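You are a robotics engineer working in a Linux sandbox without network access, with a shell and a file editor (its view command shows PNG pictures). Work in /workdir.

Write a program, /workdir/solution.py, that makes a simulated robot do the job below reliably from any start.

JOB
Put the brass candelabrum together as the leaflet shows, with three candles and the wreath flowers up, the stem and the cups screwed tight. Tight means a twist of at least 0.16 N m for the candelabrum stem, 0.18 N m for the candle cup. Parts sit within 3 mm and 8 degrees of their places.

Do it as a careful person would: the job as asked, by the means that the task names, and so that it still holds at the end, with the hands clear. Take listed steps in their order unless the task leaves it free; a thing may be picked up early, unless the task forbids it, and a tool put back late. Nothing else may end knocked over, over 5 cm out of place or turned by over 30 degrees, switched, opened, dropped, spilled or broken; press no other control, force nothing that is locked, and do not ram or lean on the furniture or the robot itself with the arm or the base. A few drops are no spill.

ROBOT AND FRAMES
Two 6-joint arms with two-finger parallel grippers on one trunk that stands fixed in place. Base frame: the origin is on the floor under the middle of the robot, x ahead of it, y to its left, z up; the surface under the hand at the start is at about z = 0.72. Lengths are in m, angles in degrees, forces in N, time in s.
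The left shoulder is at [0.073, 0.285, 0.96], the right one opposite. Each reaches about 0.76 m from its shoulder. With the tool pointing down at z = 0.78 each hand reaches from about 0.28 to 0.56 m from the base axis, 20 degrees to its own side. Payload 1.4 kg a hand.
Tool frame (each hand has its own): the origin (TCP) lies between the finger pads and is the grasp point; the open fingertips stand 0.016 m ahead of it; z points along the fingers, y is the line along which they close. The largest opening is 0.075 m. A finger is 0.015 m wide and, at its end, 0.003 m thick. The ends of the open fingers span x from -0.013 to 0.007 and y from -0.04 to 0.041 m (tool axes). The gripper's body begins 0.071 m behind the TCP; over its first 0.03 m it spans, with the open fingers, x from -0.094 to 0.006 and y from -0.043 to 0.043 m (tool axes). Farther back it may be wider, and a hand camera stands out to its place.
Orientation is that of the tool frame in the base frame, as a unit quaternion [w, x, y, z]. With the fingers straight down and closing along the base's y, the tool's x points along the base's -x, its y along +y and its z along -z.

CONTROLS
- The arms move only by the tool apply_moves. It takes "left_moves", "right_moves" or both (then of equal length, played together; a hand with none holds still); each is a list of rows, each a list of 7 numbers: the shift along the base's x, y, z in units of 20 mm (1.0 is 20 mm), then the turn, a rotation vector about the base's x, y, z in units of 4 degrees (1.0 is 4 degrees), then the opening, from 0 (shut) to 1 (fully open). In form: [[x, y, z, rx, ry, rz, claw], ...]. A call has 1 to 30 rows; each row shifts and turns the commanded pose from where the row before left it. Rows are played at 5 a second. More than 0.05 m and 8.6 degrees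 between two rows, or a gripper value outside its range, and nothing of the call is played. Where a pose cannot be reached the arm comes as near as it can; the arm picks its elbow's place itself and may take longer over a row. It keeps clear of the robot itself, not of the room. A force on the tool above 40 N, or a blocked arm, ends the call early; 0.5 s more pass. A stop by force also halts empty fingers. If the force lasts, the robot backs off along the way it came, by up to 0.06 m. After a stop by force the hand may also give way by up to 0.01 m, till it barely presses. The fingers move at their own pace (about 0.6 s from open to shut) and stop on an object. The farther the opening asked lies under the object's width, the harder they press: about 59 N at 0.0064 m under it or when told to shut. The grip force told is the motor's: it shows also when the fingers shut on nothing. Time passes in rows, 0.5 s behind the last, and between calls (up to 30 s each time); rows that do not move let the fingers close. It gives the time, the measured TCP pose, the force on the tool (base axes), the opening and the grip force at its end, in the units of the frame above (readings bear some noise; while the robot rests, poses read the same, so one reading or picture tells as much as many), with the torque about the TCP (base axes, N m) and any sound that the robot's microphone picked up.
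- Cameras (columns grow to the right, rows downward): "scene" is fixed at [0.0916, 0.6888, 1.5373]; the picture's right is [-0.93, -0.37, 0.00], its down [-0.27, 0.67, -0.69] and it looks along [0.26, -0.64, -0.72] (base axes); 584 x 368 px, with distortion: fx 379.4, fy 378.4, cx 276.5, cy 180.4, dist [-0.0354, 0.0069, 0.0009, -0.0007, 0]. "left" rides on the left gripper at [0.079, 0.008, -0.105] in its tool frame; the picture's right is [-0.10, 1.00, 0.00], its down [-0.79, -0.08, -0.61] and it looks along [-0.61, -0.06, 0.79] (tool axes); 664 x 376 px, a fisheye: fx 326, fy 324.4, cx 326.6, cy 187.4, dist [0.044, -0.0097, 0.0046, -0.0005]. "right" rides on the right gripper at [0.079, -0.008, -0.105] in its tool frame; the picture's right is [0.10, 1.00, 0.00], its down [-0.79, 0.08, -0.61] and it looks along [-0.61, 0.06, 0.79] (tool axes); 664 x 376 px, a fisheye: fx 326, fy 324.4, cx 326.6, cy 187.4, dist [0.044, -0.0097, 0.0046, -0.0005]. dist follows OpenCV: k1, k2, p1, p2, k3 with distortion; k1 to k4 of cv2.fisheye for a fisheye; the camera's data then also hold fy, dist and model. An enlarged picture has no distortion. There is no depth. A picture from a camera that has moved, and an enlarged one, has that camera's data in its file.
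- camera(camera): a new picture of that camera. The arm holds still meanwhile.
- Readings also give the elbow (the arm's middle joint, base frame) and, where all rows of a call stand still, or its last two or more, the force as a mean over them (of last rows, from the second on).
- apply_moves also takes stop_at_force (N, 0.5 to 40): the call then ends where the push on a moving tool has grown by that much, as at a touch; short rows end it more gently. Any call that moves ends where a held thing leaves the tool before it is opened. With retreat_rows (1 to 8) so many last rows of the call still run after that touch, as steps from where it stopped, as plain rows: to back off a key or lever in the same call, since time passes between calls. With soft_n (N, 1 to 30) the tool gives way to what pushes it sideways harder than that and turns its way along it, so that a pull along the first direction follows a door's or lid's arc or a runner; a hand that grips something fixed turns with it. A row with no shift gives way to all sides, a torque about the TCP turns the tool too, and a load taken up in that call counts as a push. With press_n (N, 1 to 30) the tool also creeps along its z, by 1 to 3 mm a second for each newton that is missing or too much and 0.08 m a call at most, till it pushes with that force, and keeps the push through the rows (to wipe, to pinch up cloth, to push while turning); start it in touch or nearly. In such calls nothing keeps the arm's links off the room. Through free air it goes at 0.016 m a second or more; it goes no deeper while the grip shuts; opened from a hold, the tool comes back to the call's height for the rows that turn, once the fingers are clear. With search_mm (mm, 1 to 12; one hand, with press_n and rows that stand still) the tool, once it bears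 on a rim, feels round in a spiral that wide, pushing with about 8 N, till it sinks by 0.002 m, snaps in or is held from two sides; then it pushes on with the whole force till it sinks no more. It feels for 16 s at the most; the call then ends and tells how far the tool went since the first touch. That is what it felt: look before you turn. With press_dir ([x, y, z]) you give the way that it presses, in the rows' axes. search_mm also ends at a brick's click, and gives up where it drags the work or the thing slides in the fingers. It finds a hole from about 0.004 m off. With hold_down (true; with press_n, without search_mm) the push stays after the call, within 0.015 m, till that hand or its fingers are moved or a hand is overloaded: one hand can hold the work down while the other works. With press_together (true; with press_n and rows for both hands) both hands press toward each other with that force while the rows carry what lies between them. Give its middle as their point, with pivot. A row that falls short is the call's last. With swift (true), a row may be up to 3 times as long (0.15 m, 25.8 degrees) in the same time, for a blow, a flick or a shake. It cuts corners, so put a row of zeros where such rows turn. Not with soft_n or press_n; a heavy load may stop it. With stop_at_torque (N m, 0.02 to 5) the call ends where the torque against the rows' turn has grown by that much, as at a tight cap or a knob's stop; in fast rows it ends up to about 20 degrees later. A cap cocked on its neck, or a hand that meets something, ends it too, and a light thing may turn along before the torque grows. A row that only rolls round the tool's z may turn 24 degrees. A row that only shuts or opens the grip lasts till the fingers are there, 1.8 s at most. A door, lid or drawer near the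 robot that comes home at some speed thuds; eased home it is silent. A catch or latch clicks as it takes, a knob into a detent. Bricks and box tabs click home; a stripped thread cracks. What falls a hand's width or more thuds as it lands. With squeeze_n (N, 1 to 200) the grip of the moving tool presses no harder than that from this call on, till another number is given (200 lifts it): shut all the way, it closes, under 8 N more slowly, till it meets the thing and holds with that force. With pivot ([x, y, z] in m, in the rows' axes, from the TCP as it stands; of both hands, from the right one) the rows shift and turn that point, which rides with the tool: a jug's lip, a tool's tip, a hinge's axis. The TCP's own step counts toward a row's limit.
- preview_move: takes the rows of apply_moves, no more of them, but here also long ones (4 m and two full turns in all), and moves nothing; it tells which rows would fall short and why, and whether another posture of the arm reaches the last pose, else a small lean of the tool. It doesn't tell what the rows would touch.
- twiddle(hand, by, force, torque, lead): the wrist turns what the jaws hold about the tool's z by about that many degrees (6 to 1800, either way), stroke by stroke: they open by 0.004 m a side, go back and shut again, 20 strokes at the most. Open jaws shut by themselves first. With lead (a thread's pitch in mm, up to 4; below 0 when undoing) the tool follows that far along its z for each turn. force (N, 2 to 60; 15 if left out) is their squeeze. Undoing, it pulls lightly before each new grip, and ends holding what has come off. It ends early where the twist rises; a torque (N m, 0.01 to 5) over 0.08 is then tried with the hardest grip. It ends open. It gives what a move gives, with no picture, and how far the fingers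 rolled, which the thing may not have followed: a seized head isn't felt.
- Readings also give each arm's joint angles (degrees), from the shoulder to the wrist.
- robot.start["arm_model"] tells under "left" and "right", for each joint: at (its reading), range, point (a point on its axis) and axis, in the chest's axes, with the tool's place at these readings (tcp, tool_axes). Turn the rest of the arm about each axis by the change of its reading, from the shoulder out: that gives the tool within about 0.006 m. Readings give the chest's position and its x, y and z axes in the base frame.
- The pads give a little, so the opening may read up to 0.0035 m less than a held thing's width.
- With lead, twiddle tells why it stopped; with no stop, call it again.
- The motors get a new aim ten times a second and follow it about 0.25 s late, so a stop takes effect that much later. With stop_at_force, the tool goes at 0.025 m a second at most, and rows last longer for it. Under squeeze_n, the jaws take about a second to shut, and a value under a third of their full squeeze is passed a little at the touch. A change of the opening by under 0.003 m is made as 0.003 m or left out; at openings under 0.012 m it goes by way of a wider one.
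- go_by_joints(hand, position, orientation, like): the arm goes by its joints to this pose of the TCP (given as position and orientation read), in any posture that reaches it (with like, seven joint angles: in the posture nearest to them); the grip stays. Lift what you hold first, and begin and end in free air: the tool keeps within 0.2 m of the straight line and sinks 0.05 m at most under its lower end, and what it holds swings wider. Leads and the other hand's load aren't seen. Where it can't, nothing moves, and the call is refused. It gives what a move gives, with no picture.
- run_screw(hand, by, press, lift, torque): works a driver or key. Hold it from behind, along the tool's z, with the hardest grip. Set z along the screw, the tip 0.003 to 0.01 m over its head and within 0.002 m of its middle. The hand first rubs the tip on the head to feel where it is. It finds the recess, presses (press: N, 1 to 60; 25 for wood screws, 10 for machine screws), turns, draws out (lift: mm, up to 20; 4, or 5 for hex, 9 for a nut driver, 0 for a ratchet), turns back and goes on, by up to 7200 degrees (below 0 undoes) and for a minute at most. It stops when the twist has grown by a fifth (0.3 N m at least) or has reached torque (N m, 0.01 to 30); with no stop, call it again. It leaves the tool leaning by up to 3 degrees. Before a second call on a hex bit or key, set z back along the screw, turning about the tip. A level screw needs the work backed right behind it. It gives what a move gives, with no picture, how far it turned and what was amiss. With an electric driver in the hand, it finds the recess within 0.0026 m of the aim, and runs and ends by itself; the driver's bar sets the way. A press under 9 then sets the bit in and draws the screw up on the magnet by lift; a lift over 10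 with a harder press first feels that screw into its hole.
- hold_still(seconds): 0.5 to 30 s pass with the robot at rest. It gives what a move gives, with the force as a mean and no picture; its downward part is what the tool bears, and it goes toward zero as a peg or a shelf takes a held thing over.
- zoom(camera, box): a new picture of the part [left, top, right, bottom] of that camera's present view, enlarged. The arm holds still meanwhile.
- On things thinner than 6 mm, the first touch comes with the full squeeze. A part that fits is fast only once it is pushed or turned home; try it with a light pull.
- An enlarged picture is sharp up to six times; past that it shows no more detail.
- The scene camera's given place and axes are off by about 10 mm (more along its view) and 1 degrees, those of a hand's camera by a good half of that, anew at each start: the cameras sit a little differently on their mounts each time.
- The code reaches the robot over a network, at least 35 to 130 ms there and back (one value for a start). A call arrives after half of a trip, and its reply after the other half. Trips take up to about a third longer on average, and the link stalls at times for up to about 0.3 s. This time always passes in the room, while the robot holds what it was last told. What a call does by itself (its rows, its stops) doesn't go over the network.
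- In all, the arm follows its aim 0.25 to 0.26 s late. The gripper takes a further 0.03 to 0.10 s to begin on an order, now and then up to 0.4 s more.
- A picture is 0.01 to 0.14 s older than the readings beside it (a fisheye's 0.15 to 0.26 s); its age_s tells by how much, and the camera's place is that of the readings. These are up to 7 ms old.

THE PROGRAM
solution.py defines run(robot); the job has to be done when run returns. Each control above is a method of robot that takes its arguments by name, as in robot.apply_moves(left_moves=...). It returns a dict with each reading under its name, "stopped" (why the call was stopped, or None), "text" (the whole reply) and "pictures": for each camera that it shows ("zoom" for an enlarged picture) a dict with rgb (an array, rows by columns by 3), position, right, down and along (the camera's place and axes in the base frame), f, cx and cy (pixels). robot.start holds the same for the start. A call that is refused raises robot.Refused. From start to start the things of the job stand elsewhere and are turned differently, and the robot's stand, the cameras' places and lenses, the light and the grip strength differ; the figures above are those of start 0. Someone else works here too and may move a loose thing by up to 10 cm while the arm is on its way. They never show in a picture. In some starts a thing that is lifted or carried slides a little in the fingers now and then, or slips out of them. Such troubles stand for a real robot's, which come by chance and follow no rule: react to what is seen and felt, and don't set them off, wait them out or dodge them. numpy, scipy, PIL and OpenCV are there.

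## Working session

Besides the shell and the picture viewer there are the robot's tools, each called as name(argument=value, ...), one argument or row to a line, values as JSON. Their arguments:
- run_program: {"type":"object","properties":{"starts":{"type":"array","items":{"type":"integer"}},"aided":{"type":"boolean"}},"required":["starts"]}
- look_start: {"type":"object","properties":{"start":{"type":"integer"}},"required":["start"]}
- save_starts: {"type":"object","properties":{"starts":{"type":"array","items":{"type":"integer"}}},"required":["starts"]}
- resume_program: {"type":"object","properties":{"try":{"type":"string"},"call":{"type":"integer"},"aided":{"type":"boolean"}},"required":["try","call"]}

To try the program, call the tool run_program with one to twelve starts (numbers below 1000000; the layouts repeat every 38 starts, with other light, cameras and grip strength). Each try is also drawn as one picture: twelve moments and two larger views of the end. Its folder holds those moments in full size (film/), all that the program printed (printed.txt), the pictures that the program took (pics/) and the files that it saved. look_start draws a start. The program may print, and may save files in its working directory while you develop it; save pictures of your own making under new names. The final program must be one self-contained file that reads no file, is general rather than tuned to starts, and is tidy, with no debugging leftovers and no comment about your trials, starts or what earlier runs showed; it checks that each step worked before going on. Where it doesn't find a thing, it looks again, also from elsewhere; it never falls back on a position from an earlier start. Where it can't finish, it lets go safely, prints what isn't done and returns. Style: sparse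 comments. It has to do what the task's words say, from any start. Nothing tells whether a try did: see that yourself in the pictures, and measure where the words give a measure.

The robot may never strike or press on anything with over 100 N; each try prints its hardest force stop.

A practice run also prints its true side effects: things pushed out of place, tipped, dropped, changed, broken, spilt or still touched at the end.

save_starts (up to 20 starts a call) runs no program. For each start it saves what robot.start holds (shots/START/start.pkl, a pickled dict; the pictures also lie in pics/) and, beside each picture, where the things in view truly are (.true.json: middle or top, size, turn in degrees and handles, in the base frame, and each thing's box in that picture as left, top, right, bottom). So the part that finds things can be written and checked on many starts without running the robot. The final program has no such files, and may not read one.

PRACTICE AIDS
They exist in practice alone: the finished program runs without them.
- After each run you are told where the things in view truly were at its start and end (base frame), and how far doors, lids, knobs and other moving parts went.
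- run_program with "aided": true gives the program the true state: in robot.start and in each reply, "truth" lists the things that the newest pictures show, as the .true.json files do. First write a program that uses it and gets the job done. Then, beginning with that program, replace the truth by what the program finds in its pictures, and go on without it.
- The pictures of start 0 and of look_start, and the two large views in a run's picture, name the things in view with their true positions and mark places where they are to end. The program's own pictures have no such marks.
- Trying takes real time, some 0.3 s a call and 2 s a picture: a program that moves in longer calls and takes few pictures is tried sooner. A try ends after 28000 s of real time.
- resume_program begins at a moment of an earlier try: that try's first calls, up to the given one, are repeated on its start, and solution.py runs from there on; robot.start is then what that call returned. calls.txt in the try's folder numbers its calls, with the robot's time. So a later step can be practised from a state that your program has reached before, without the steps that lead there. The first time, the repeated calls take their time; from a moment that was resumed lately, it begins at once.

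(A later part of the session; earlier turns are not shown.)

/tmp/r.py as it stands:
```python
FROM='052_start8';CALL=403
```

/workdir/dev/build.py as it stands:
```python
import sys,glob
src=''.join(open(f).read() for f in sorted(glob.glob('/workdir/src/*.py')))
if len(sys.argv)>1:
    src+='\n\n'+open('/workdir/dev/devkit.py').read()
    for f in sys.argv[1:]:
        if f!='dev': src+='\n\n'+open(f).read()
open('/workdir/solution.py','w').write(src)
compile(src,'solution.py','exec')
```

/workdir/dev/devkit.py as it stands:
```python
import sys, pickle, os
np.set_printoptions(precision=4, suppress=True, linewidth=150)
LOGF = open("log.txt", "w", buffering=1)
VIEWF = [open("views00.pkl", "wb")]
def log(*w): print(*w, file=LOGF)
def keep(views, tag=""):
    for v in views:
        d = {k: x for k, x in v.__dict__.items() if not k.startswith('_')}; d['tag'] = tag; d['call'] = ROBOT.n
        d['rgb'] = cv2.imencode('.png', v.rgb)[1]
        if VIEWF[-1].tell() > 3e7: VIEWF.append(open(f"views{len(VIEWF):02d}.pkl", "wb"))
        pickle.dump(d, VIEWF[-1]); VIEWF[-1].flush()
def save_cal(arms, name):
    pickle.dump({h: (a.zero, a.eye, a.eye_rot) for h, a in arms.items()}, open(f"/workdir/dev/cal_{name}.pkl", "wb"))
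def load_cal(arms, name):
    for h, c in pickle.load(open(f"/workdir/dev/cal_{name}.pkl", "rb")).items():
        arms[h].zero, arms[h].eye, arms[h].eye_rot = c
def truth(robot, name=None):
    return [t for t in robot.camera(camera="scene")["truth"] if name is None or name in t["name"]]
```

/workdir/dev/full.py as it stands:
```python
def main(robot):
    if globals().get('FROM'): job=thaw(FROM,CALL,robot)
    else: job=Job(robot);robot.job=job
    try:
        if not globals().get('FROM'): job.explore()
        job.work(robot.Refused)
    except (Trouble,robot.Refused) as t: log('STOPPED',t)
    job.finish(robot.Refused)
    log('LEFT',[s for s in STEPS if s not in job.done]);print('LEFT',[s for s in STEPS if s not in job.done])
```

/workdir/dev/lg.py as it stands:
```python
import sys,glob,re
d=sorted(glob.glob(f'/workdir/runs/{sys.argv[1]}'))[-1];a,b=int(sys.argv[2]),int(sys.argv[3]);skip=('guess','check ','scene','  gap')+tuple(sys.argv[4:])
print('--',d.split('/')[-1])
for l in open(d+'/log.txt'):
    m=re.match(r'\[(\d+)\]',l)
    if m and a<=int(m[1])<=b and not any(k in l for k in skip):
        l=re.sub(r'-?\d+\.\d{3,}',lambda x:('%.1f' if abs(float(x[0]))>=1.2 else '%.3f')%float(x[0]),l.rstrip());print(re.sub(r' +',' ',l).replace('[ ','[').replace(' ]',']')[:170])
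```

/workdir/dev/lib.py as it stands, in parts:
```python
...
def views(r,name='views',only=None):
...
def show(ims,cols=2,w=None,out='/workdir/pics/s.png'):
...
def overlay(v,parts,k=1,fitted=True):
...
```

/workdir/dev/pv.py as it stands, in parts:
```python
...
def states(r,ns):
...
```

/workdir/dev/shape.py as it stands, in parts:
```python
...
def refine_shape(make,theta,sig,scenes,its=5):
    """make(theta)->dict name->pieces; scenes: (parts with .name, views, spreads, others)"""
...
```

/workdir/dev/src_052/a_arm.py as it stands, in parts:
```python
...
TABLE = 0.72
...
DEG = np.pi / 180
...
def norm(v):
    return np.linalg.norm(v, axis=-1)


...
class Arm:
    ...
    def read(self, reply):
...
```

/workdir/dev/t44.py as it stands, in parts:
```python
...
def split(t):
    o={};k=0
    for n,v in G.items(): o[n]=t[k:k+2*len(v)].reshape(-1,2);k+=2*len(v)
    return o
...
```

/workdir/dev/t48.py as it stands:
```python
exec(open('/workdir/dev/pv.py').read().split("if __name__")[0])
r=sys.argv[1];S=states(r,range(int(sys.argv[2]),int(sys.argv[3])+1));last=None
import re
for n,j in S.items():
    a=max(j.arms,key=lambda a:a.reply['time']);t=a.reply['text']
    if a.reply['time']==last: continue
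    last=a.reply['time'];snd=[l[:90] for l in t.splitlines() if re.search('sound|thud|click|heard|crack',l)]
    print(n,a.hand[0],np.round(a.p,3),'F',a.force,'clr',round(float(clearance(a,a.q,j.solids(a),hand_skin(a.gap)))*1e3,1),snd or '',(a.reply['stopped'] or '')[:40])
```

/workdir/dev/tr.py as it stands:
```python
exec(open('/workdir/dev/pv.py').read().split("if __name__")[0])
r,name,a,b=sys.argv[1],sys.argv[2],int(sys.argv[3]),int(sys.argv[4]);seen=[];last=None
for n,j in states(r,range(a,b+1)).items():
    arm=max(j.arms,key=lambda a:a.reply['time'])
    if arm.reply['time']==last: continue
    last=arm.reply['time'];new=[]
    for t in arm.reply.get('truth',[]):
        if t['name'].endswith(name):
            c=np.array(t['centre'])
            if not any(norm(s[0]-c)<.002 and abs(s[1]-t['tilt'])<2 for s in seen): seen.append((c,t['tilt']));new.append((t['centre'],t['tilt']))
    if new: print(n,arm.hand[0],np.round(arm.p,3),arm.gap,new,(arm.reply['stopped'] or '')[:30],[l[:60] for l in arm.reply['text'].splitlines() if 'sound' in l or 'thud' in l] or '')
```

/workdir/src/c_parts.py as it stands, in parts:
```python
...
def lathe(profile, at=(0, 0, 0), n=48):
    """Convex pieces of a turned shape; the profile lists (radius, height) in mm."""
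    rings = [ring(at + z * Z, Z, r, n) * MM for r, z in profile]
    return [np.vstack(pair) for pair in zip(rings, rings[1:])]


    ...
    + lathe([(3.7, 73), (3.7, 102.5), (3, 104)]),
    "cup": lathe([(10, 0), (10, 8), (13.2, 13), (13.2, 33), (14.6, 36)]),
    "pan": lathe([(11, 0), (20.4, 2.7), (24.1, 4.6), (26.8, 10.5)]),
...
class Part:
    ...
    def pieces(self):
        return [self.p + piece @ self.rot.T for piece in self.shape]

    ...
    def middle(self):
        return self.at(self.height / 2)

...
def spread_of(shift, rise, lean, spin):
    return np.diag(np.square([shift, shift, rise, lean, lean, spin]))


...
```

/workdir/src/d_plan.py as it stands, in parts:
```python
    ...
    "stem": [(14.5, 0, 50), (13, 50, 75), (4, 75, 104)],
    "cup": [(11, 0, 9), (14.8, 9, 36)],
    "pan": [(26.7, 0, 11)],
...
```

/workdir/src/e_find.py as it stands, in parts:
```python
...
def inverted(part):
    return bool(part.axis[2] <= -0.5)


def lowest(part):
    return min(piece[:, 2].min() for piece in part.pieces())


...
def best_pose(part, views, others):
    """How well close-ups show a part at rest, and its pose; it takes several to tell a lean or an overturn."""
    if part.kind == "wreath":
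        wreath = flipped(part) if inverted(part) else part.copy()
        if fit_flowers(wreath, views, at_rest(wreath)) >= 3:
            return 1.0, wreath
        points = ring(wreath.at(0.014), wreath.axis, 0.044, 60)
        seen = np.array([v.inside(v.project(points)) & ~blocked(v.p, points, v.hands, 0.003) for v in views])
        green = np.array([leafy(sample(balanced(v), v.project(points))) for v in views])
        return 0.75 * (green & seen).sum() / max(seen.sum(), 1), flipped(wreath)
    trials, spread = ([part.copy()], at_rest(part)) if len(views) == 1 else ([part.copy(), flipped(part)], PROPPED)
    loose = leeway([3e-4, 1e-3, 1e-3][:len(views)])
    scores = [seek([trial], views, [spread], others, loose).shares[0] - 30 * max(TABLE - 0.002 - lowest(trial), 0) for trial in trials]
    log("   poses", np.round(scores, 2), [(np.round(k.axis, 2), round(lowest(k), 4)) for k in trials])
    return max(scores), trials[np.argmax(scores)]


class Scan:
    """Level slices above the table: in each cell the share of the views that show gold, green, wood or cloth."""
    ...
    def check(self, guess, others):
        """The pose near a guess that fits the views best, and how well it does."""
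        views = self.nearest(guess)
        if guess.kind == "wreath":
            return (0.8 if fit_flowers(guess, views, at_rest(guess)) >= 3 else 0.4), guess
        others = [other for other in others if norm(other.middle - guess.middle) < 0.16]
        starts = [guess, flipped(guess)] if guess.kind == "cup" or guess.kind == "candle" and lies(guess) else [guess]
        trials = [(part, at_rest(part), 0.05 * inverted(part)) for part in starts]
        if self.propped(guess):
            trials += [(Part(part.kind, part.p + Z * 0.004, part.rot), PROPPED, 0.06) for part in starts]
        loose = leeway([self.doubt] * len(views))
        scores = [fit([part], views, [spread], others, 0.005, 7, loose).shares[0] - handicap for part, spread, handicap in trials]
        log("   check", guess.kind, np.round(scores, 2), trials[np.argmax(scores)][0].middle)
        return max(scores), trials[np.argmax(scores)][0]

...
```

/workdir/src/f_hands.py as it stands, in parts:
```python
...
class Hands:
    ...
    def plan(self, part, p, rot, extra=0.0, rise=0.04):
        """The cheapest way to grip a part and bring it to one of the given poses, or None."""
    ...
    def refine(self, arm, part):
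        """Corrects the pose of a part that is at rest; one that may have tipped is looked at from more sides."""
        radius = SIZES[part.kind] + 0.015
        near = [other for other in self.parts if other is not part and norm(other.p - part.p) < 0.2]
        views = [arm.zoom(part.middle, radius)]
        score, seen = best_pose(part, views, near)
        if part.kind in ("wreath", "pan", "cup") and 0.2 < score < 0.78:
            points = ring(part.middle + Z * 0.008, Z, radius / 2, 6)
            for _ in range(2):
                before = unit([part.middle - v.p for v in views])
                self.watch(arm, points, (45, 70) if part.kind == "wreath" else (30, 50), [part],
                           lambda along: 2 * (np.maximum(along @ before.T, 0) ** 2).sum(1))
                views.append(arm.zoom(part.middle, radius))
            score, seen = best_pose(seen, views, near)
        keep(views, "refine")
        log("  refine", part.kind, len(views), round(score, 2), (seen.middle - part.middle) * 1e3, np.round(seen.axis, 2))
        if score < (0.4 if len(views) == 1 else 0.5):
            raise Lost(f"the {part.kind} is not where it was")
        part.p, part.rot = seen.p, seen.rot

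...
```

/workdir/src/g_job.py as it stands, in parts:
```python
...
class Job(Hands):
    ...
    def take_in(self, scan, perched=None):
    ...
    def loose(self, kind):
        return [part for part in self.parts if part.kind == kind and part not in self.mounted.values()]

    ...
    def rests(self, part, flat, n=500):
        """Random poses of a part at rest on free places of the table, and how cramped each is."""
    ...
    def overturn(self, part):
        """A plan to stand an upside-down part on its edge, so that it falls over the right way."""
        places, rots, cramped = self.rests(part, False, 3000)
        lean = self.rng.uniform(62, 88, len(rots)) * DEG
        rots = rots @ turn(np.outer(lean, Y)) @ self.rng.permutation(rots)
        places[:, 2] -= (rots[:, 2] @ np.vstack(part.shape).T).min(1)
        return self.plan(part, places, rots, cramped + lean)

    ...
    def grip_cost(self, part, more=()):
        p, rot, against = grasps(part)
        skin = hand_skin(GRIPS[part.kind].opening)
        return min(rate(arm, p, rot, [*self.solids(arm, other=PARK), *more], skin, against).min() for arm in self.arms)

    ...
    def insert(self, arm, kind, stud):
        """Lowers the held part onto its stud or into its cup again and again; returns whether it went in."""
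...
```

View /workdir/pics/s.png

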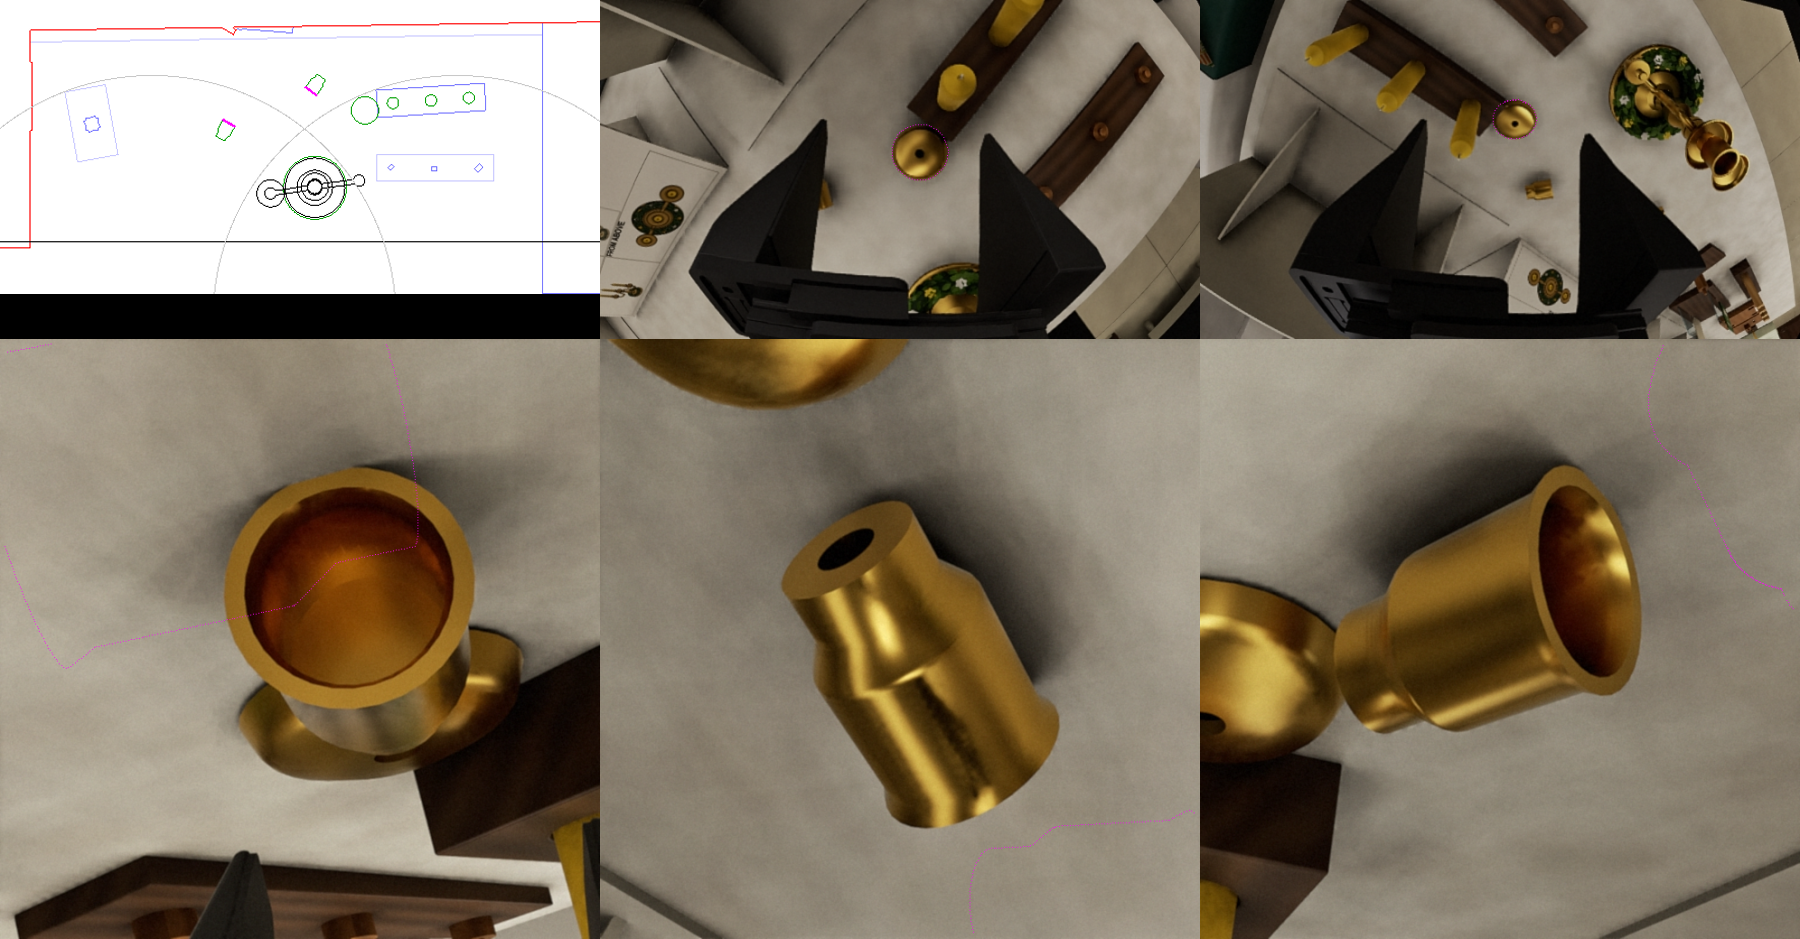

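```bash
cd /workdir && cat > /tmp/ed4.py <<'EOF'
import sys;sys.path.insert(0,'dev');from ed import *
sub('e_find','''def lowest(part):
    return min(piece[:, 2].min() for piece in part.pieces())
''','''def sunk(part):
    """What speaks against a pose that reaches into the table."""
    return 50 * max(TABLE - 0.002 - np.vstack(part.pieces())[:, 2].min(), 0)
''')
sub('e_find','- 30 * max(TABLE - 0.002 - lowest(trial), 0) for','- sunk(trial) for')
sub('e_find','round(lowest(k), 4)','round(k.middle[2], 4)')
sub('e_find','if guess.kind == "cup" or guess.kind','if guess.kind in ("pan", "cup") or guess.kind')
sub('e_find','.shares[0] - handicap for part','.shares[0] - handicap - sunk(part) for part')
sub('f_hands','and 0.2 < score < 0.78:','and 0.2 < score < 0.78 + inverted(seen):')
EOF
python3 /tmp/ed4.py; cat dev/shape.py dev/t47.py
```

```text
import inspect
_s=open('/workdir/src/c_parts.py').read();_s=_s[_s.index('def outline('):_s.index('def find_edges(')]
exec(_s.replace('def outline(','def outline2(').replace('np.zeros((0, 6))','np.zeros((0, 9))').replace('np.full(len(k), i)]','np.full(len(k), i),first[i]+order[k],first[i]+order[k+1],(at - run[k]) / norm(edges[k])]').replace('found[free, 5].astype(int)','found[free, 5].astype(int),found[free,6:]'))
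def refine_shape(make,theta,sig,scenes,its=5):
    """make(theta)->dict name->pieces; scenes: (parts with .name, views, spreads, others)"""
    t0=theta.copy()
    for it in range(its):
        sh=make(theta);D=[make(theta+.01*e) for e in np.eye(len(theta))]
        dv={k:np.stack([(np.vstack(d[k])-np.vstack(sh[k]))/.01 for d in D],-1) for k in sh}
        H=np.diag(sig**-2.);g=-H@(theta-t0);al=[]
        for parts,vs,spreads,others in scenes:
            for p in parts: p.shape=sh[p.name]
            L=leeway([2e-3]*len(vs));m=fit(parts,vs,spreads,others,.002,5,L);n=len(parts)
            dV=np.concatenate([dv[p.name] for p in parts]);owners=np.repeat(np.arange(n),[len(p.shape) for p in parts]);J=[];R=[];W=[]
            for k,v in enumerate(vs):
                home=v.p,v.rot;v.p,v.rot=v.fitted
                P,uv,nn,src,e=outline2(v,[q for p in parts for q in p.pieces()],[q for o in others for q in o.pieces()],3)
                ok=~blocked(v.p,P,v.hands,.002);P,uv,nn,src,e=(a[ok] for a in(P,uv,nn,src,e))
                if len(P)>6:
                    pull=np.stack([((v.project(P+1e-4*a)-uv)*nn).sum(1)/1e-4 for a in np.eye(3)],1);pm=norm(pull)
                    s,c=find_edges(v,uv,nn,int(max(3,np.median(pm)*(.0015 if it<3 else .0007))))
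                    d=dV[e[:,0].astype(int)]*(1-e[:,2])[:,None,None]+dV[e[:,1].astype(int)]*e[:,2][:,None,None]
                    j=np.zeros((len(P),6*(n+len(vs))))
                    for i,p in enumerate(parts):
                        o=owners[src]==i;j[o,6*i:6*i+6]=np.c_[pull,np.cross(P-p.middle,pull)][o]
                    j[:,6*(n+k):6*(n+k)+6]=-np.c_[pull,np.cross(P-v.p,pull)];no=.5+pm*1e-4
                    J.append(np.c_[np.einsum('ni,nip->np',pull,d),j]);R.append(s);W.append(c/(1+(s/no/(3 if it<3 else 1.2))**2)/(no*2.5)**2);al.append((s/pm*1e3)[c>.3])
                v.p,v.rot=home
            J,R,W=np.vstack(J),np.concatenate(R),np.concatenate(W);A=J.T*W@J;b=J.T@(W*R);q=len(theta)
            B=np.linalg.inv(A[q:,q:]+np.linalg.inv(linalg.block_diag(*spreads,L)))
            H=H+A[:q,:q]-A[:q,q:]@B@A[q:,:q];g=g+b[:q]
            if it in(0,its-1): print(np.round(m.shares,2),end=' ')
        theta=theta+np.linalg.solve(H,g);al=np.concatenate(al);print('it',it,'median abs mm',np.median(abs(al)).round(3))
    return theta,np.sqrt(np.diag(np.linalg.inv(H)))
exec(open('/workdir/dev/pv.py').read().split("if __name__")[0]);exec(open('/workdir/dev/shape.py').read())
def log(*a): pass
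ims=[]
for kind,G in (('cup',[(9.5,0),(10, 1), (10, 8), (13.5, 13), (13.5, 33), (14.6, 35),(14.6,36)]),('candle',[(11, 0), (11, 100), (9.6, 108), (2, 115)]),('pan',[(12,0),(20.6,2),(23.7,3.9),(26.9,10.6)])):
  scenes=[]
  for s in(2,3,8,10):
    r=f'052_start{s}';P=views(r,only=lambda d:d['tag']==kind);C=sorted({v.call for v in P});C=[n for i,n in enumerate(C) if i==0 or n-C[i-1]>9];S=states(r,C)
    for n in C:
        j=S[n];arm=next((a for a in j.arms if a.part),None);vs=[v for v in P if v.call==n]
        if not arm: continue
        stud=min((0,1,-1),key=lambda k:norm(j.place_of(kind,k)-arm.part.p));j.measure(arm,arm.part,stud,vs);p=arm.part.copy();p.name=kind
        for v in vs: v.p,v.rot=v.fitted
        scenes.append(([p],vs,[spread_of(.001,.001,.03,1e-3)],j.built()))
  th=np.ravel(G).astype(float);sig=np.full(len(th),1.);sig[1]=.01
  th,sd=refine_shape(lambda t:{kind:lathe(t.reshape(-1,2))},th,sig,scenes,5)
  print(kind,np.round(th.reshape(-1,2),1).tolist(),sd.round(1))
  for p,vs,_,o in scenes[1:7:3]: ims+=[overlay(v,p) for v in vs[:2]]
show(ims[:8],4,450)
```

```bash
cd /workdir && cat > dev/t51.py <<'EOF'
exec(open('/workdir/dev/pv.py').read().split("if __name__")[0]);exec(open('/workdir/dev/shape.py').read())
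def log(*a): pass
j=states('057_start8',[413])[413];V=views('057_start8',only=lambda d:d['call']==412)
p=min(j.loose('cup'),key=lambda p:norm(p.p-V[0].tcp));p.name='cup'
G=[(10, 0), (10, 8), (13.2, 13), (13.2, 32), (14.6,36)]
th=np.ravel(G).astype(float);sig=np.full(len(th),1.);sig[1]=.01;sig[-1]=.01
scenes=[([p],V,[spread_of(.001,.001,.03,.03)],[])]
th,sd=refine_shape(lambda t:{'cup':lathe(t.reshape(-1,2))},th,sig,scenes,6)
print(np.round(th.reshape(-1,2),2).tolist(),sd.round(1))
show([overlay(v,[p]) for v in V],3,600)
EOF
python3 dev/t51.py
```

```text
[0.7] it 0 median abs mm 0.108
it 1 median abs mm 0.067
it 2 median abs mm 0.085
it 3 median abs mm 0.055
it 4 median abs mm 0.045
[0.72] it 5 median abs mm 0.043
[[9.9, -0.0], [10.06, 7.87], [13.34, 12.9], [13.56, 32.1], [14.91, 36.0]] [0.1 0.  0.3 0.2 0.1 0.1 0.4 0.1 0.1 0. ]
```

```bash
cd /workdir && python3 - <<'EOF'
import sys;sys.path.insert(0,'dev');from ed import *
sub('c_parts','(13.2, 13), (13.2, 33), (14.6, 36)]','(13.5, 13), (13.5, 32), (15, 36)]')
sub('d_plan','(14.8, 9, 36)','(15, 9, 36)')
EOF
cat > /tmp/a.py <<'EOF'
import sys;sys.argv=[''];__name__='x';exec(open('dev/pv.py').read())
j=states('057_start8',[521])[521]
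V=views('057_start8',only=lambda d:d['call']==506)
j.take_in(Scan(V,j.hidden))
pan=j.loose('pan')[0];print(pan.p,pan.axis,j.wall,j.grip_cost(pan))
import time;t=time.time();j.setbacks=0
pl=j.overturn(pan);print(time.time()-t,pl and (pl.cost,pl.arm.hand,pl.hold.axis,pl.goal.p,pl.goal.axis))
EOF
python3 /tmp/a.py | tail -12 | cut -c1-200
```

```text
  guess candle 0.53 0.33
   check candle [0.81] [ 0.4959 -0.3231  0.7834]
  guess candle 0.52 0.81
   check candle [0.33] [0.3489 0.6368 0.7836]
  guess candle 0.47 0.33
   check candle [0.73] [ 0.4906 -0.2486  0.7835]
  guess candle 0.46 0.73
   check candle [0.88] [ 0.4854 -0.174   0.7835]
  guess candle 0.45 0.88
scene [('foot', [0.319, -0.02, 0.74], 1), ('stem', [0.32, -0.02, 0.798], 1), ('pan', [0.32, -0.02, 0.844], 1), ('pan', [0.307, 0.067, 0.82], 1), ('cross', [0.32, -0.02, 0.829], 1), ('wreath', [0.319, 
[ 0.4716 -0.1185  0.7307] [ 0.      0.0005 -1.    ] 0.5890000000000001 0.42827755019031183
0.5857932567596436 None
```

```bash
cd /workdir && python3 - <<'EOF'
import sys;sys.path.insert(0,'dev');from ed import *
sub('g_job','''        lean = self.rng.uniform(62, 88, len(rots)) * DEG
''','''        lean, drop = self.rng.uniform(62, 84, len(rots)) * DEG, self.rng.uniform(0, 0.025, len(rots))
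''')
sub('g_job','''        places[:, 2] -= (rots[:, 2] @ np.vstack(part.shape).T).min(1)
        return self.plan(part, places, rots, cramped + lean)''','''        places[:, 2] += drop - (rots[:, 2] @ np.vstack(part.shape).T).min(1)
        return self.plan(part, places, rots, cramped + lean + 40 * drop)''')
sub('g_job','self.rests(part, False, 3000)','self.rests(part, False, 6000)')
EOF
python3 /tmp/a.py | tail -1 | cut -c1-200;python3 dev/build.py dev/jkit.py dev/full.py /tmp/r.py
```

```text
0.7447805404663086 (np.float64(4.507351009011443), 'left', array([0.766 , 0.    , 0.6428]), array([0.338 , 0.13  , 0.7619]), array([-0.4254, -0.8929,  0.1477]))
```

resume_program(
  try="052_start8",
  call=403,
  aided=true,
)

```text
start 8: the program ran to its end; ended at 1770 s after 369 calls; force stops 0; side effects: none; picture: runs/058_start8/film.png
truly, at the start (base frame, m): candelabrum foot middle [0.33, -0.024, 0.738], turned -77.0 degrees; box wreath middle [0.344, 0.234, 0.73], turned 128.0 degrees; cross arm middle [0.462, 0.414, 0.771], turned 10.0 degrees; drip pan middle [0.284, -0.148, 0.726], turned 169.0 degrees; table candle middle [0.495, -0.18, 0.783], turned -87.0 degrees; drip pan middle [0.411, -0.271, 0.728], turned 8.0 degrees; table candle middle [0.499, -0.255, 0.783], turned -87.0 degrees; drip pan middle [0.456, -0.413, 0.726], turned -121.0 degrees; table candle middle [0.503, -0.33, 0.783], turned -87.0 degrees; candelabrum stem middle [0.504, 0.297, 0.734], turned -44.0 degrees; candle cup middle [0.445, 0.06, 0.734], turned -81.0 degrees; candle cup middle [0.511, -0.075, 0.734], turned -119.0 degrees; candle cup middle [0.448, -0.009, 0.734], turned -172.0 degrees; drip pan board middle [0.365, -0.261, 0.731], turned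 -91.0 degrees; candle block middle [0.499, -0.255, 0.733], turned -87.0 degrees; branch stand middle [0.462, 0.414, 0.759], turned -80.0 degrees
truly, at the end (base frame, m): candelabrum foot middle [0.331, -0.024, 0.738], turned -77.0 degrees; box wreath middle [0.331, -0.024, 0.736], turned 136.0 degrees; cross arm middle [0.331, -0.024, 0.806], turned -83.0 degrees; drip pan middle [0.319, 0.063, 0.819], turned -60.0 degrees; table candle middle [0.495, -0.18, 0.783], turned -87.0 degrees; drip pan middle [0.33, -0.023, 0.843], turned 60.0 degrees; table candle middle [0.499, -0.255, 0.783], turned -87.0 degrees; drip pan middle [0.5, -0.111, 0.726], turned -91.0 degrees; table candle middle [0.503, -0.33, 0.783], turned -87.0 degrees; candelabrum stem middle [0.331, -0.024, 0.796], turned 52.0 degrees; candle cup middle [0.331, -0.024, 0.858], turned 36.0 degrees; candle cup middle [0.564, -0.105, 0.735], turned 146.0 degrees; candle cup middle [0.445, 0.152, 0.735], turned -119.0 degrees; grooved post middle [0.37, 0.57, 0.784], turned 0.0 degrees; fork middle [0.195, -0.601, 0.766], turned 0.0 degrees; drip pan board middle [0.365, -0.261, 0.731], turned -91.0 degrees
LEFT [('pan', 1), ('cup', 1), ('cup', -1), ('candle', 1), ('candle', -1), ('candle', 0)]
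```

```bash
cd /workdir && python3 dev/lg.py 058_start8 400 800 guess check watch measure | cut -c1-200; python3 dev/tr.py 058_start8 cup 403 600 | cut -c1-170 | head -30
```

```text
-- 058_start8
[403] plan cup 1 [np.float64(1.75), np.float64(2.26)] left [0.331 -0.107 0.821] [0. 0. 1.]
[407] poses [0.39] [(array([0.41, 0.91, 0.]), np.float64(0.735))]
[412] poses [0.72 0.27] [(array([0.47, 0.88, -0.01]), np.float64(0.733)), (array([-0.59, -0.79, 0.17]), np.float64(0.732))]
[412] refine cup 3 0.72 [5.7 -2.0 -1.191] [0.47 0.88 -0.01]
[412] plan cup 1 [np.float64(1.8), np.float64(2.26)] left [0.331 -0.107 0.821] [0. 0. 1.]
[415] poses [0.39] [(array([0.52, 0.85, -0.01]), np.float64(0.733))]
[420] poses [0.76 0.15] [(array([0.47, 0.88, -0.01]), np.float64(0.733)), (array([-0.36, -0.92, 0.16]), np.float64(0.731))]
[420] refine cup 3 0.76 [-0.486 0.274 -0.273] [0.47 0.88 -0.01]
[421] !! setback ('cup', 1) the left hand cannot reach [0.51 -0.06 0.74]
[481] candelabrum 0.58 [-0.749 -0.298 -1.5]
[481] plan cup 1 [np.float64(1.99), np.float64(2.63)] left [0.332 -0.107 0.822] [0. 0. 1.]
[484] poses [0.91] [(array([0.46, 0.89, -0.]), np.float64(0.735))]
[484] refine cup 1 0.91 [7.8 1.6 0.288] [0.46 0.89 -0.]
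[484] plan cup 1 [np.float64(2.21), np.float64(2.45)] left [0.332 -0.107 0.822] [0. 0. 1.]
[488] poses [0.48] [(array([0.46, 0.89, -0.]), np.float64(0.735))]
[493] poses [0.76 0.29] [(array([0.48, 0.88, -0.01]), np.float64(0.733)), (array([-0.49, -0.87, 0.1]), np.float64(0.733))]
[493] refine cup 3 0.76 [-4.1 -3.4 -1.4] [0.48 0.88 -0.01]
[496] pick cup left [-0.288 -2.6 4.2] tilt 45.0 [-0.016 -0. 0.024]
[517] !! setback ('pan', 1) the pan is not to be seen at its place
[590] candelabrum 0.77 [-0.678 -0.158 -2.4]
[601] restage pan 1 [np.float64(5.58)] left [0.258 0.22 0.766] [-0.945 -0.269 0.187]
[605] poses [0.77] [(array([-0. , -0.01, -1.]), np.float64(0.726))]
[611] poses [0.94 0.39] [(array([-0.01, -0.01, -1.]), np.float64(0.727)), (array([-0.01, 0.04, 1.]), np.float64(0.721))]
[611] refine pan 3 0.94 [0.527 1.146 1.7] [-0.01 -0.01 -1.]
[614] pick pan left [2.5 -1.4 3.9] tilt 130.0 [0.001 0. 0.008]
[616] !! setback ('pan', 1) the fingers missed the pan
[678] candelabrum 0.79 [-0.516 -0.091 0.423]
[678] restage pan 1 [np.float64(5.23)] left [0.338 0.32 0.755] [-0.704 0.702 0.107]
[681] poses [0.77] [(array([-0.02, 0.01, -1.]), np.float64(0.727))]
[687] poses [0.99 0.35] [(array([-0.01, -0.02, -1.]), np.float64(0.726)), (array([-0.02, 0.04, 1.]), np.float64(0.720))]
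[687] refine pan 3 0.99 [0.133 -0.429 0.332] [-0.01 -0.02 -1.]
[690] pick pan left [2.0 -2.6 2.9] tilt 130.0 [0.001 -0. 0.007]
[692] !! setback ('pan', 1) the fingers missed the pan
[754] candelabrum 0.79 [0.150 -0.255 0.672]
[754] restage pan 1 [np.float64(5.31)] left [0.268 0.21 0.762] [-0.945 -0.295 0.144]
[757] poses [0.55] [(array([-0., -0., -1.]), np.float64(0.726))]
[762] poses [0.85 0.37] [(array([-0. , -0.03, -1.]), np.float64(0.727)), (array([-0.02, 0.06, 1.]), np.float64(0.720))]
[762] refine pan 3 0.85 [3.8 -1.4 1.161] [-0. -0.03 -1.]
[765] pick pan left [0.869 -0.391 -0.776] tilt 130.0 [0.001 0. 0.007]
[767] !! setback ('pan', 1) the fingers missed the pan
[767] STOPPED the fingers missed the pan
[772] LEFT [('pan', 1), ('cup', 1), ('cup', -1), ('candle', 1), ('candle', -1), ('candle', 0)]
[772] wall {'apply_moves': (228, 608), 'zoom': (32, 39), 'camera': (109, 100)} rows 2724 compute 182
403 r [ 0.322 -0.02   0.923] 0.0435 [([0.331, -0.024, 0.858], 0), ([0.511, -0.075, 0.734], 90), ([0.445, 0.152, 0.735], 90)]  
495 l [ 0.507 -0.064  0.743] 0.0431 [([0.523, -0.081, 0.734], 90)]  
497 l [ 0.506 -0.061  0.741] 0.0282 [([0.515, -0.076, 0.734], 90)]  
499 l [ 0.509 -0.06   0.783] 0.0282 [([0.518, -0.075, 0.774], 90)]  
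500 l [ 0.349 -0.08   0.872] 0.0282 [([0.353, -0.091, 0.862], 51)]  
501 l [ 0.336 -0.101  0.869] 0.0282 [([0.338, -0.112, 0.859], 0)]  
502 l [ 0.337 -0.101  0.865] 0.0282 [([0.339, -0.112, 0.855], 1)]  
519 l [ 0.337 -0.1    0.907] 0.0277 [([0.338, -0.112, 0.897], 1)]  
522 l [ 0.337 -0.1    0.95 ] 0.0277 [([0.338, -0.112, 0.939], 1)]  
523 l [ 0.463 -0.055  0.819] 0.0277 [([0.469, -0.069, 0.811], 92)]  
524 l [ 0.503 -0.062  0.779] 0.0277 [([0.511, -0.076, 0.771], 91)]  
525 l [ 0.505 -0.061  0.746] 0.0277 [([0.514, -0.076, 0.739], 90)]  
```

```bash
cd /workdir && grep " gap" runs/058_start8/log.txt; python3 dev/t48.py 058_start8 493 499 | cut -c1-200;  python3 dev/t48.py 058_start8 611 617 | cut -c1-200; python3 dev/t48.py 058_start8 762 768 | cut -c1-200; python3 dev/tr.py 058_start8 pan 611 770 | cut -c1-170 | head -20; grep -h "pick" runs/052*/log.txt | awk '{print $3,$4,$5,$6,$7,$8,$9,$10,$11}' | grep -v candle | cut -c1-60 | paste - - | head -40
```

```text
[498]   gap 0.0282 17.8
[616]   gap 0.0 2.6
[692]   gap 0.0 0.1
[767]   gap 0.0 8.0
493 l [ 0.519 -0.04   0.803] F [ 4.7 -3.8 -1.9] clr 24.0  
494 l [ 0.509 -0.056  0.776] F [-8.6  3.7  1.1] clr 14.3  
495 l [ 0.507 -0.064  0.743] F [ 8.8 -3.1 -1. ] clr -1.8  
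496 l [ 0.507 -0.063  0.742] F [-1.8 -0.2  0.9] clr -2.7  
497 l [ 0.506 -0.061  0.741] F [-5.   2.4  1.2] clr -3.0  
498 l [ 0.506 -0.06   0.741] F [-5.8  1.5  1.9] clr -1.1  
499 l [ 0.509 -0.06   0.783] F [ 1.3 -2.1 -3.8] clr 17.9  
611 l [ 0.492 -0.115  0.811] F [-6.3  4.6 -0.3] clr 24.0  
612 l [ 0.466 -0.109  0.771] F [-2.8  0.1  1.1] clr 19.3  
613 l [ 0.476 -0.114  0.742] F [-6.4  4.9  1.6] clr 1.1  
614 l [ 0.475 -0.114  0.742] F [ 0.5 -0.3  0.9] clr 2.0  
615 l [ 0.475 -0.115  0.745] F [-0.3 -0.8  0.7] clr -4.0  
616 l [ 0.475 -0.115  0.745] F [-0.1 -0.4  1.3] clr -4.0  
617 l [ 0.475 -0.115  0.745] F [ 0.1 -0.8  0.1] clr -4.0  
762 l [ 0.498 -0.074  0.791] F [-7.5  4.9  0.6] clr 15.6  
763 l [ 0.474 -0.097  0.777] F [-0.6 -0.5  0.9] clr 24.0  
764 l [ 0.475 -0.095  0.734] F [-2.1  0.6  2.2] clr -7.8  
765 l [ 0.479 -0.097  0.737] F [-1.4 -0.4 -3. ] clr -6.2  
766 l [ 0.484 -0.102  0.746] F [ 3.6 -2.1 -0.9] clr -2.4  
767 l [ 0.484 -0.102  0.746] F [ 3.5 -1.8 -1. ] clr -2.4  
768 l [ 0.484 -0.102  0.746] F [ 3.4 -2.  -1.1] clr -2.4  
611 l [ 0.492 -0.115  0.811] 0.0677 [([0.319, 0.063, 0.819], 0), ([0.33, -0.023, 0.843], 0), ([0.482, -0.124, 0.726], 180)]  
618 l [ 0.475 -0.115  0.745] 0.014 [([0.484, -0.112, 0.726], 180)]  
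691 l [ 0.476 -0.11   0.744] 0.0 [([0.486, -0.109, 0.726], 180)]  
766 l [ 0.484 -0.102  0.746] 0.0 [([0.5, -0.111, 0.726], 180)]  
foot left [ 0.7318 -0.898 -0.2917] tilt 0.0 [-0.	pan left [-0.9625 -0.6187 0.638 ] tilt 0.0 [-0.
stem left [ 0.1874 -0.6916 -0.2226] tilt 65.0 [	wreath left [-0.0368 0.0969 0.704 ] tilt 14.0 [0.
cross left [ 0.0367 -1.6909 -0.8316] tilt 15.0 [	pan left [ 2.2596 0.8341 -0.8237] tilt 0.0 [
pan right [ 0.4675 -0.455 0.5998] tilt 30.0 [	pan right [-2.3361 0.9482 -0.9175] tilt 30.0 [ 0.006
cup right [-1.6173 -1.169 0.3784] tilt 75.0 [0.0222 0.	cup right [-3.7363 3.5592 0.2379] tilt 60.0 [ 0.0199
cup left [-1.4726 -1.0712 -0.0861] tilt 130.0 [ 0.0176	cup right [-1.7848 0.8114 1.2369] tilt 65.0 [ 0.0208
pan right [ 0.1973 -0.527 -0.2769] tilt 20.0 [0.0041	stem left [-0.058 -1.4516 0.4118] tilt 55.0 [-0.0295 0.
wreath left [ 0.1723 -1.5934 3.4796] tilt 14.0 [	cross left [-2.0251 0.0359 -0.8429] tilt 5.0 [0.0011 0.
pan right [1.3586 0.0884 0.9646] tilt 0.0 [ 0.	pan left [-5.06 2.9585 0.4195] tilt 0.0 [ 0.
pan right [-3.1687 -0.4791 1.7858] tilt 30.0 [-0.006 -0.	pan right [-1.2588 -0.9871 0.9519] tilt 0.0 [-0. 0.
cup right [0.2679 0.3541 0.6723] tilt 50.0 [-0.0176 0.	cup right [1.0104 1.4341 0.7139] tilt 70.0 [ 0.0216
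cup right [-0.1595 0.2745 -0.0826] tilt 100.0 [0.0227 0.	cup left [0.4351 0.1315 2.5401] tilt 75.0 [ 0.0222
foot right [-0.0395 -0.2964 0.084 ] tilt 10.0 [	pan left [-1.6897 1.4801 0.1732] tilt 0.0 [ 0.
cup right [-0.6392 -1.7029 1.8359] tilt 75.0 [0.0222 0.	stem right [-1.7283 0.368 0.1228] tilt 50.0 [-0.0276 -0.
wreath left [ 0.376 -0.8363 0.7311] tilt 14.0 [-0.	cross left [-1.0337 -0.4447 0.3632] tilt 0.0 [-0. -0.
pan right [ 0.9201 -0.1393 1.1284] tilt 0.0 [0.	pan left [-2.0213 -0.4304 -1.336 ] tilt 0.0 [-0.
pan right [ 0.5449 -0.6792 -0.3722] tilt 20.0 [0.0041	cup right [-2.327 -1.0224 2.5137] tilt 65.0 [ 0.0208
cup right [ 1.2894 -0.0441 -0.1722] tilt 50.0 [-0.0176	cup right [-1.7225 0.8193 0.6027] tilt 75.0 [ 0.0222
foot left [-1.5657 0.8319 0.1528] tilt 10.0 [ 0.0071	pan left [-1.4571 1.0334 -0.2189] tilt 0.0 [-0. 0.
cup right [-1.4513 0.3896 -0.886 ] tilt 65.0 [-0.0208	stem left [-1.7822 -1.0635 2.1359] tilt 65.0 [0.0326 0.
wreath left [-0.5233 -0.1225 0.7007] tilt 14.0 [0. 0.0422	wreath left [-0.3426 0.6076 1.2539] tilt 14.0 [-0. -0.0422
cross left [-2.0603 0.3821 -0.9903] tilt 10.0 [0.0023 0.	pan right [-1.4825 0.5904 0.4505] tilt 0.0 [0. 0.
pan left [-2.254 -1.7944 0.3421] tilt 0.0 [-0. 0.	pan right [ 0.5026 1.4952 -1.354 ] tilt 30.0
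cup right [-1.7811 -1.0739 0.7269] tilt 65.0 [0.0208 0.	cup left [-1.6039 0.9794 -1.3549] tilt 55.0 [-0.0188 0.
cup left [-0.2129 -0.2297 5.7589] tilt 40.0 [-0.0148 0.	foot left [-0.9357 0.3942 -0.4164] tilt 20.0 [ 0.014
pan right [1.5435 0.6769 0.2017] tilt 30.0 [0.006 0.	pan left [-1.7287 0.9508 1.3666] tilt 0.0 [ 0.
stem left [-1.2924 -0.3717 -0.6671] tilt 55.0 [-0.0295 0.	wreath left [-1.95 0.8807 1.4796] tilt 14.0 [-0. -0.0422
cross left [ 1.5792 -0.287 1.592 ] tilt 15.0	pan left [-1.1876 0.5733 -1.4861] tilt 10.0 [ 0.0021
pan right [ 1.021 -0.7073 0.3546] tilt 0.0 [0.	pan right [-0.6994 -0.6359 -0.9613] tilt 20.0 [ 0.0041
cup right [-2.0571 -0.1581 0.5597] tilt 70.0 [ 0.0216	cup left [-0.8066 -1.0344 -0.262 ] tilt 95.0 [
stem left [ 1.1595 -0.6877 1.3162] tilt 65.0 [0.0326	wreath left [ 2.1684 -1.7097 1.8791] tilt 14.0 [-0.
cross left [-0.0512 -1.0285 0.5506] tilt 5.0 [0.0011 0.	pan right [-0.3231 0.3482 -0.4711] tilt 0.0 [ 0.
pan left [ 2.7502 -3.6289 3.6014] tilt 10.0 [0.0021	pan right [-4.0423 -0.7338 -1.0647] tilt 30.0 [0.006 0.
cup left [-0.4604 1.9808 -0.3746] tilt 45.0 [-0.0163 -0.	cup left [0.066 0.2412 0.6932] tilt 45.0 [-0.0163 0.
cup left [-3.1452 0.1922 1.4084] tilt 75.0 [ 0.0222	
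```

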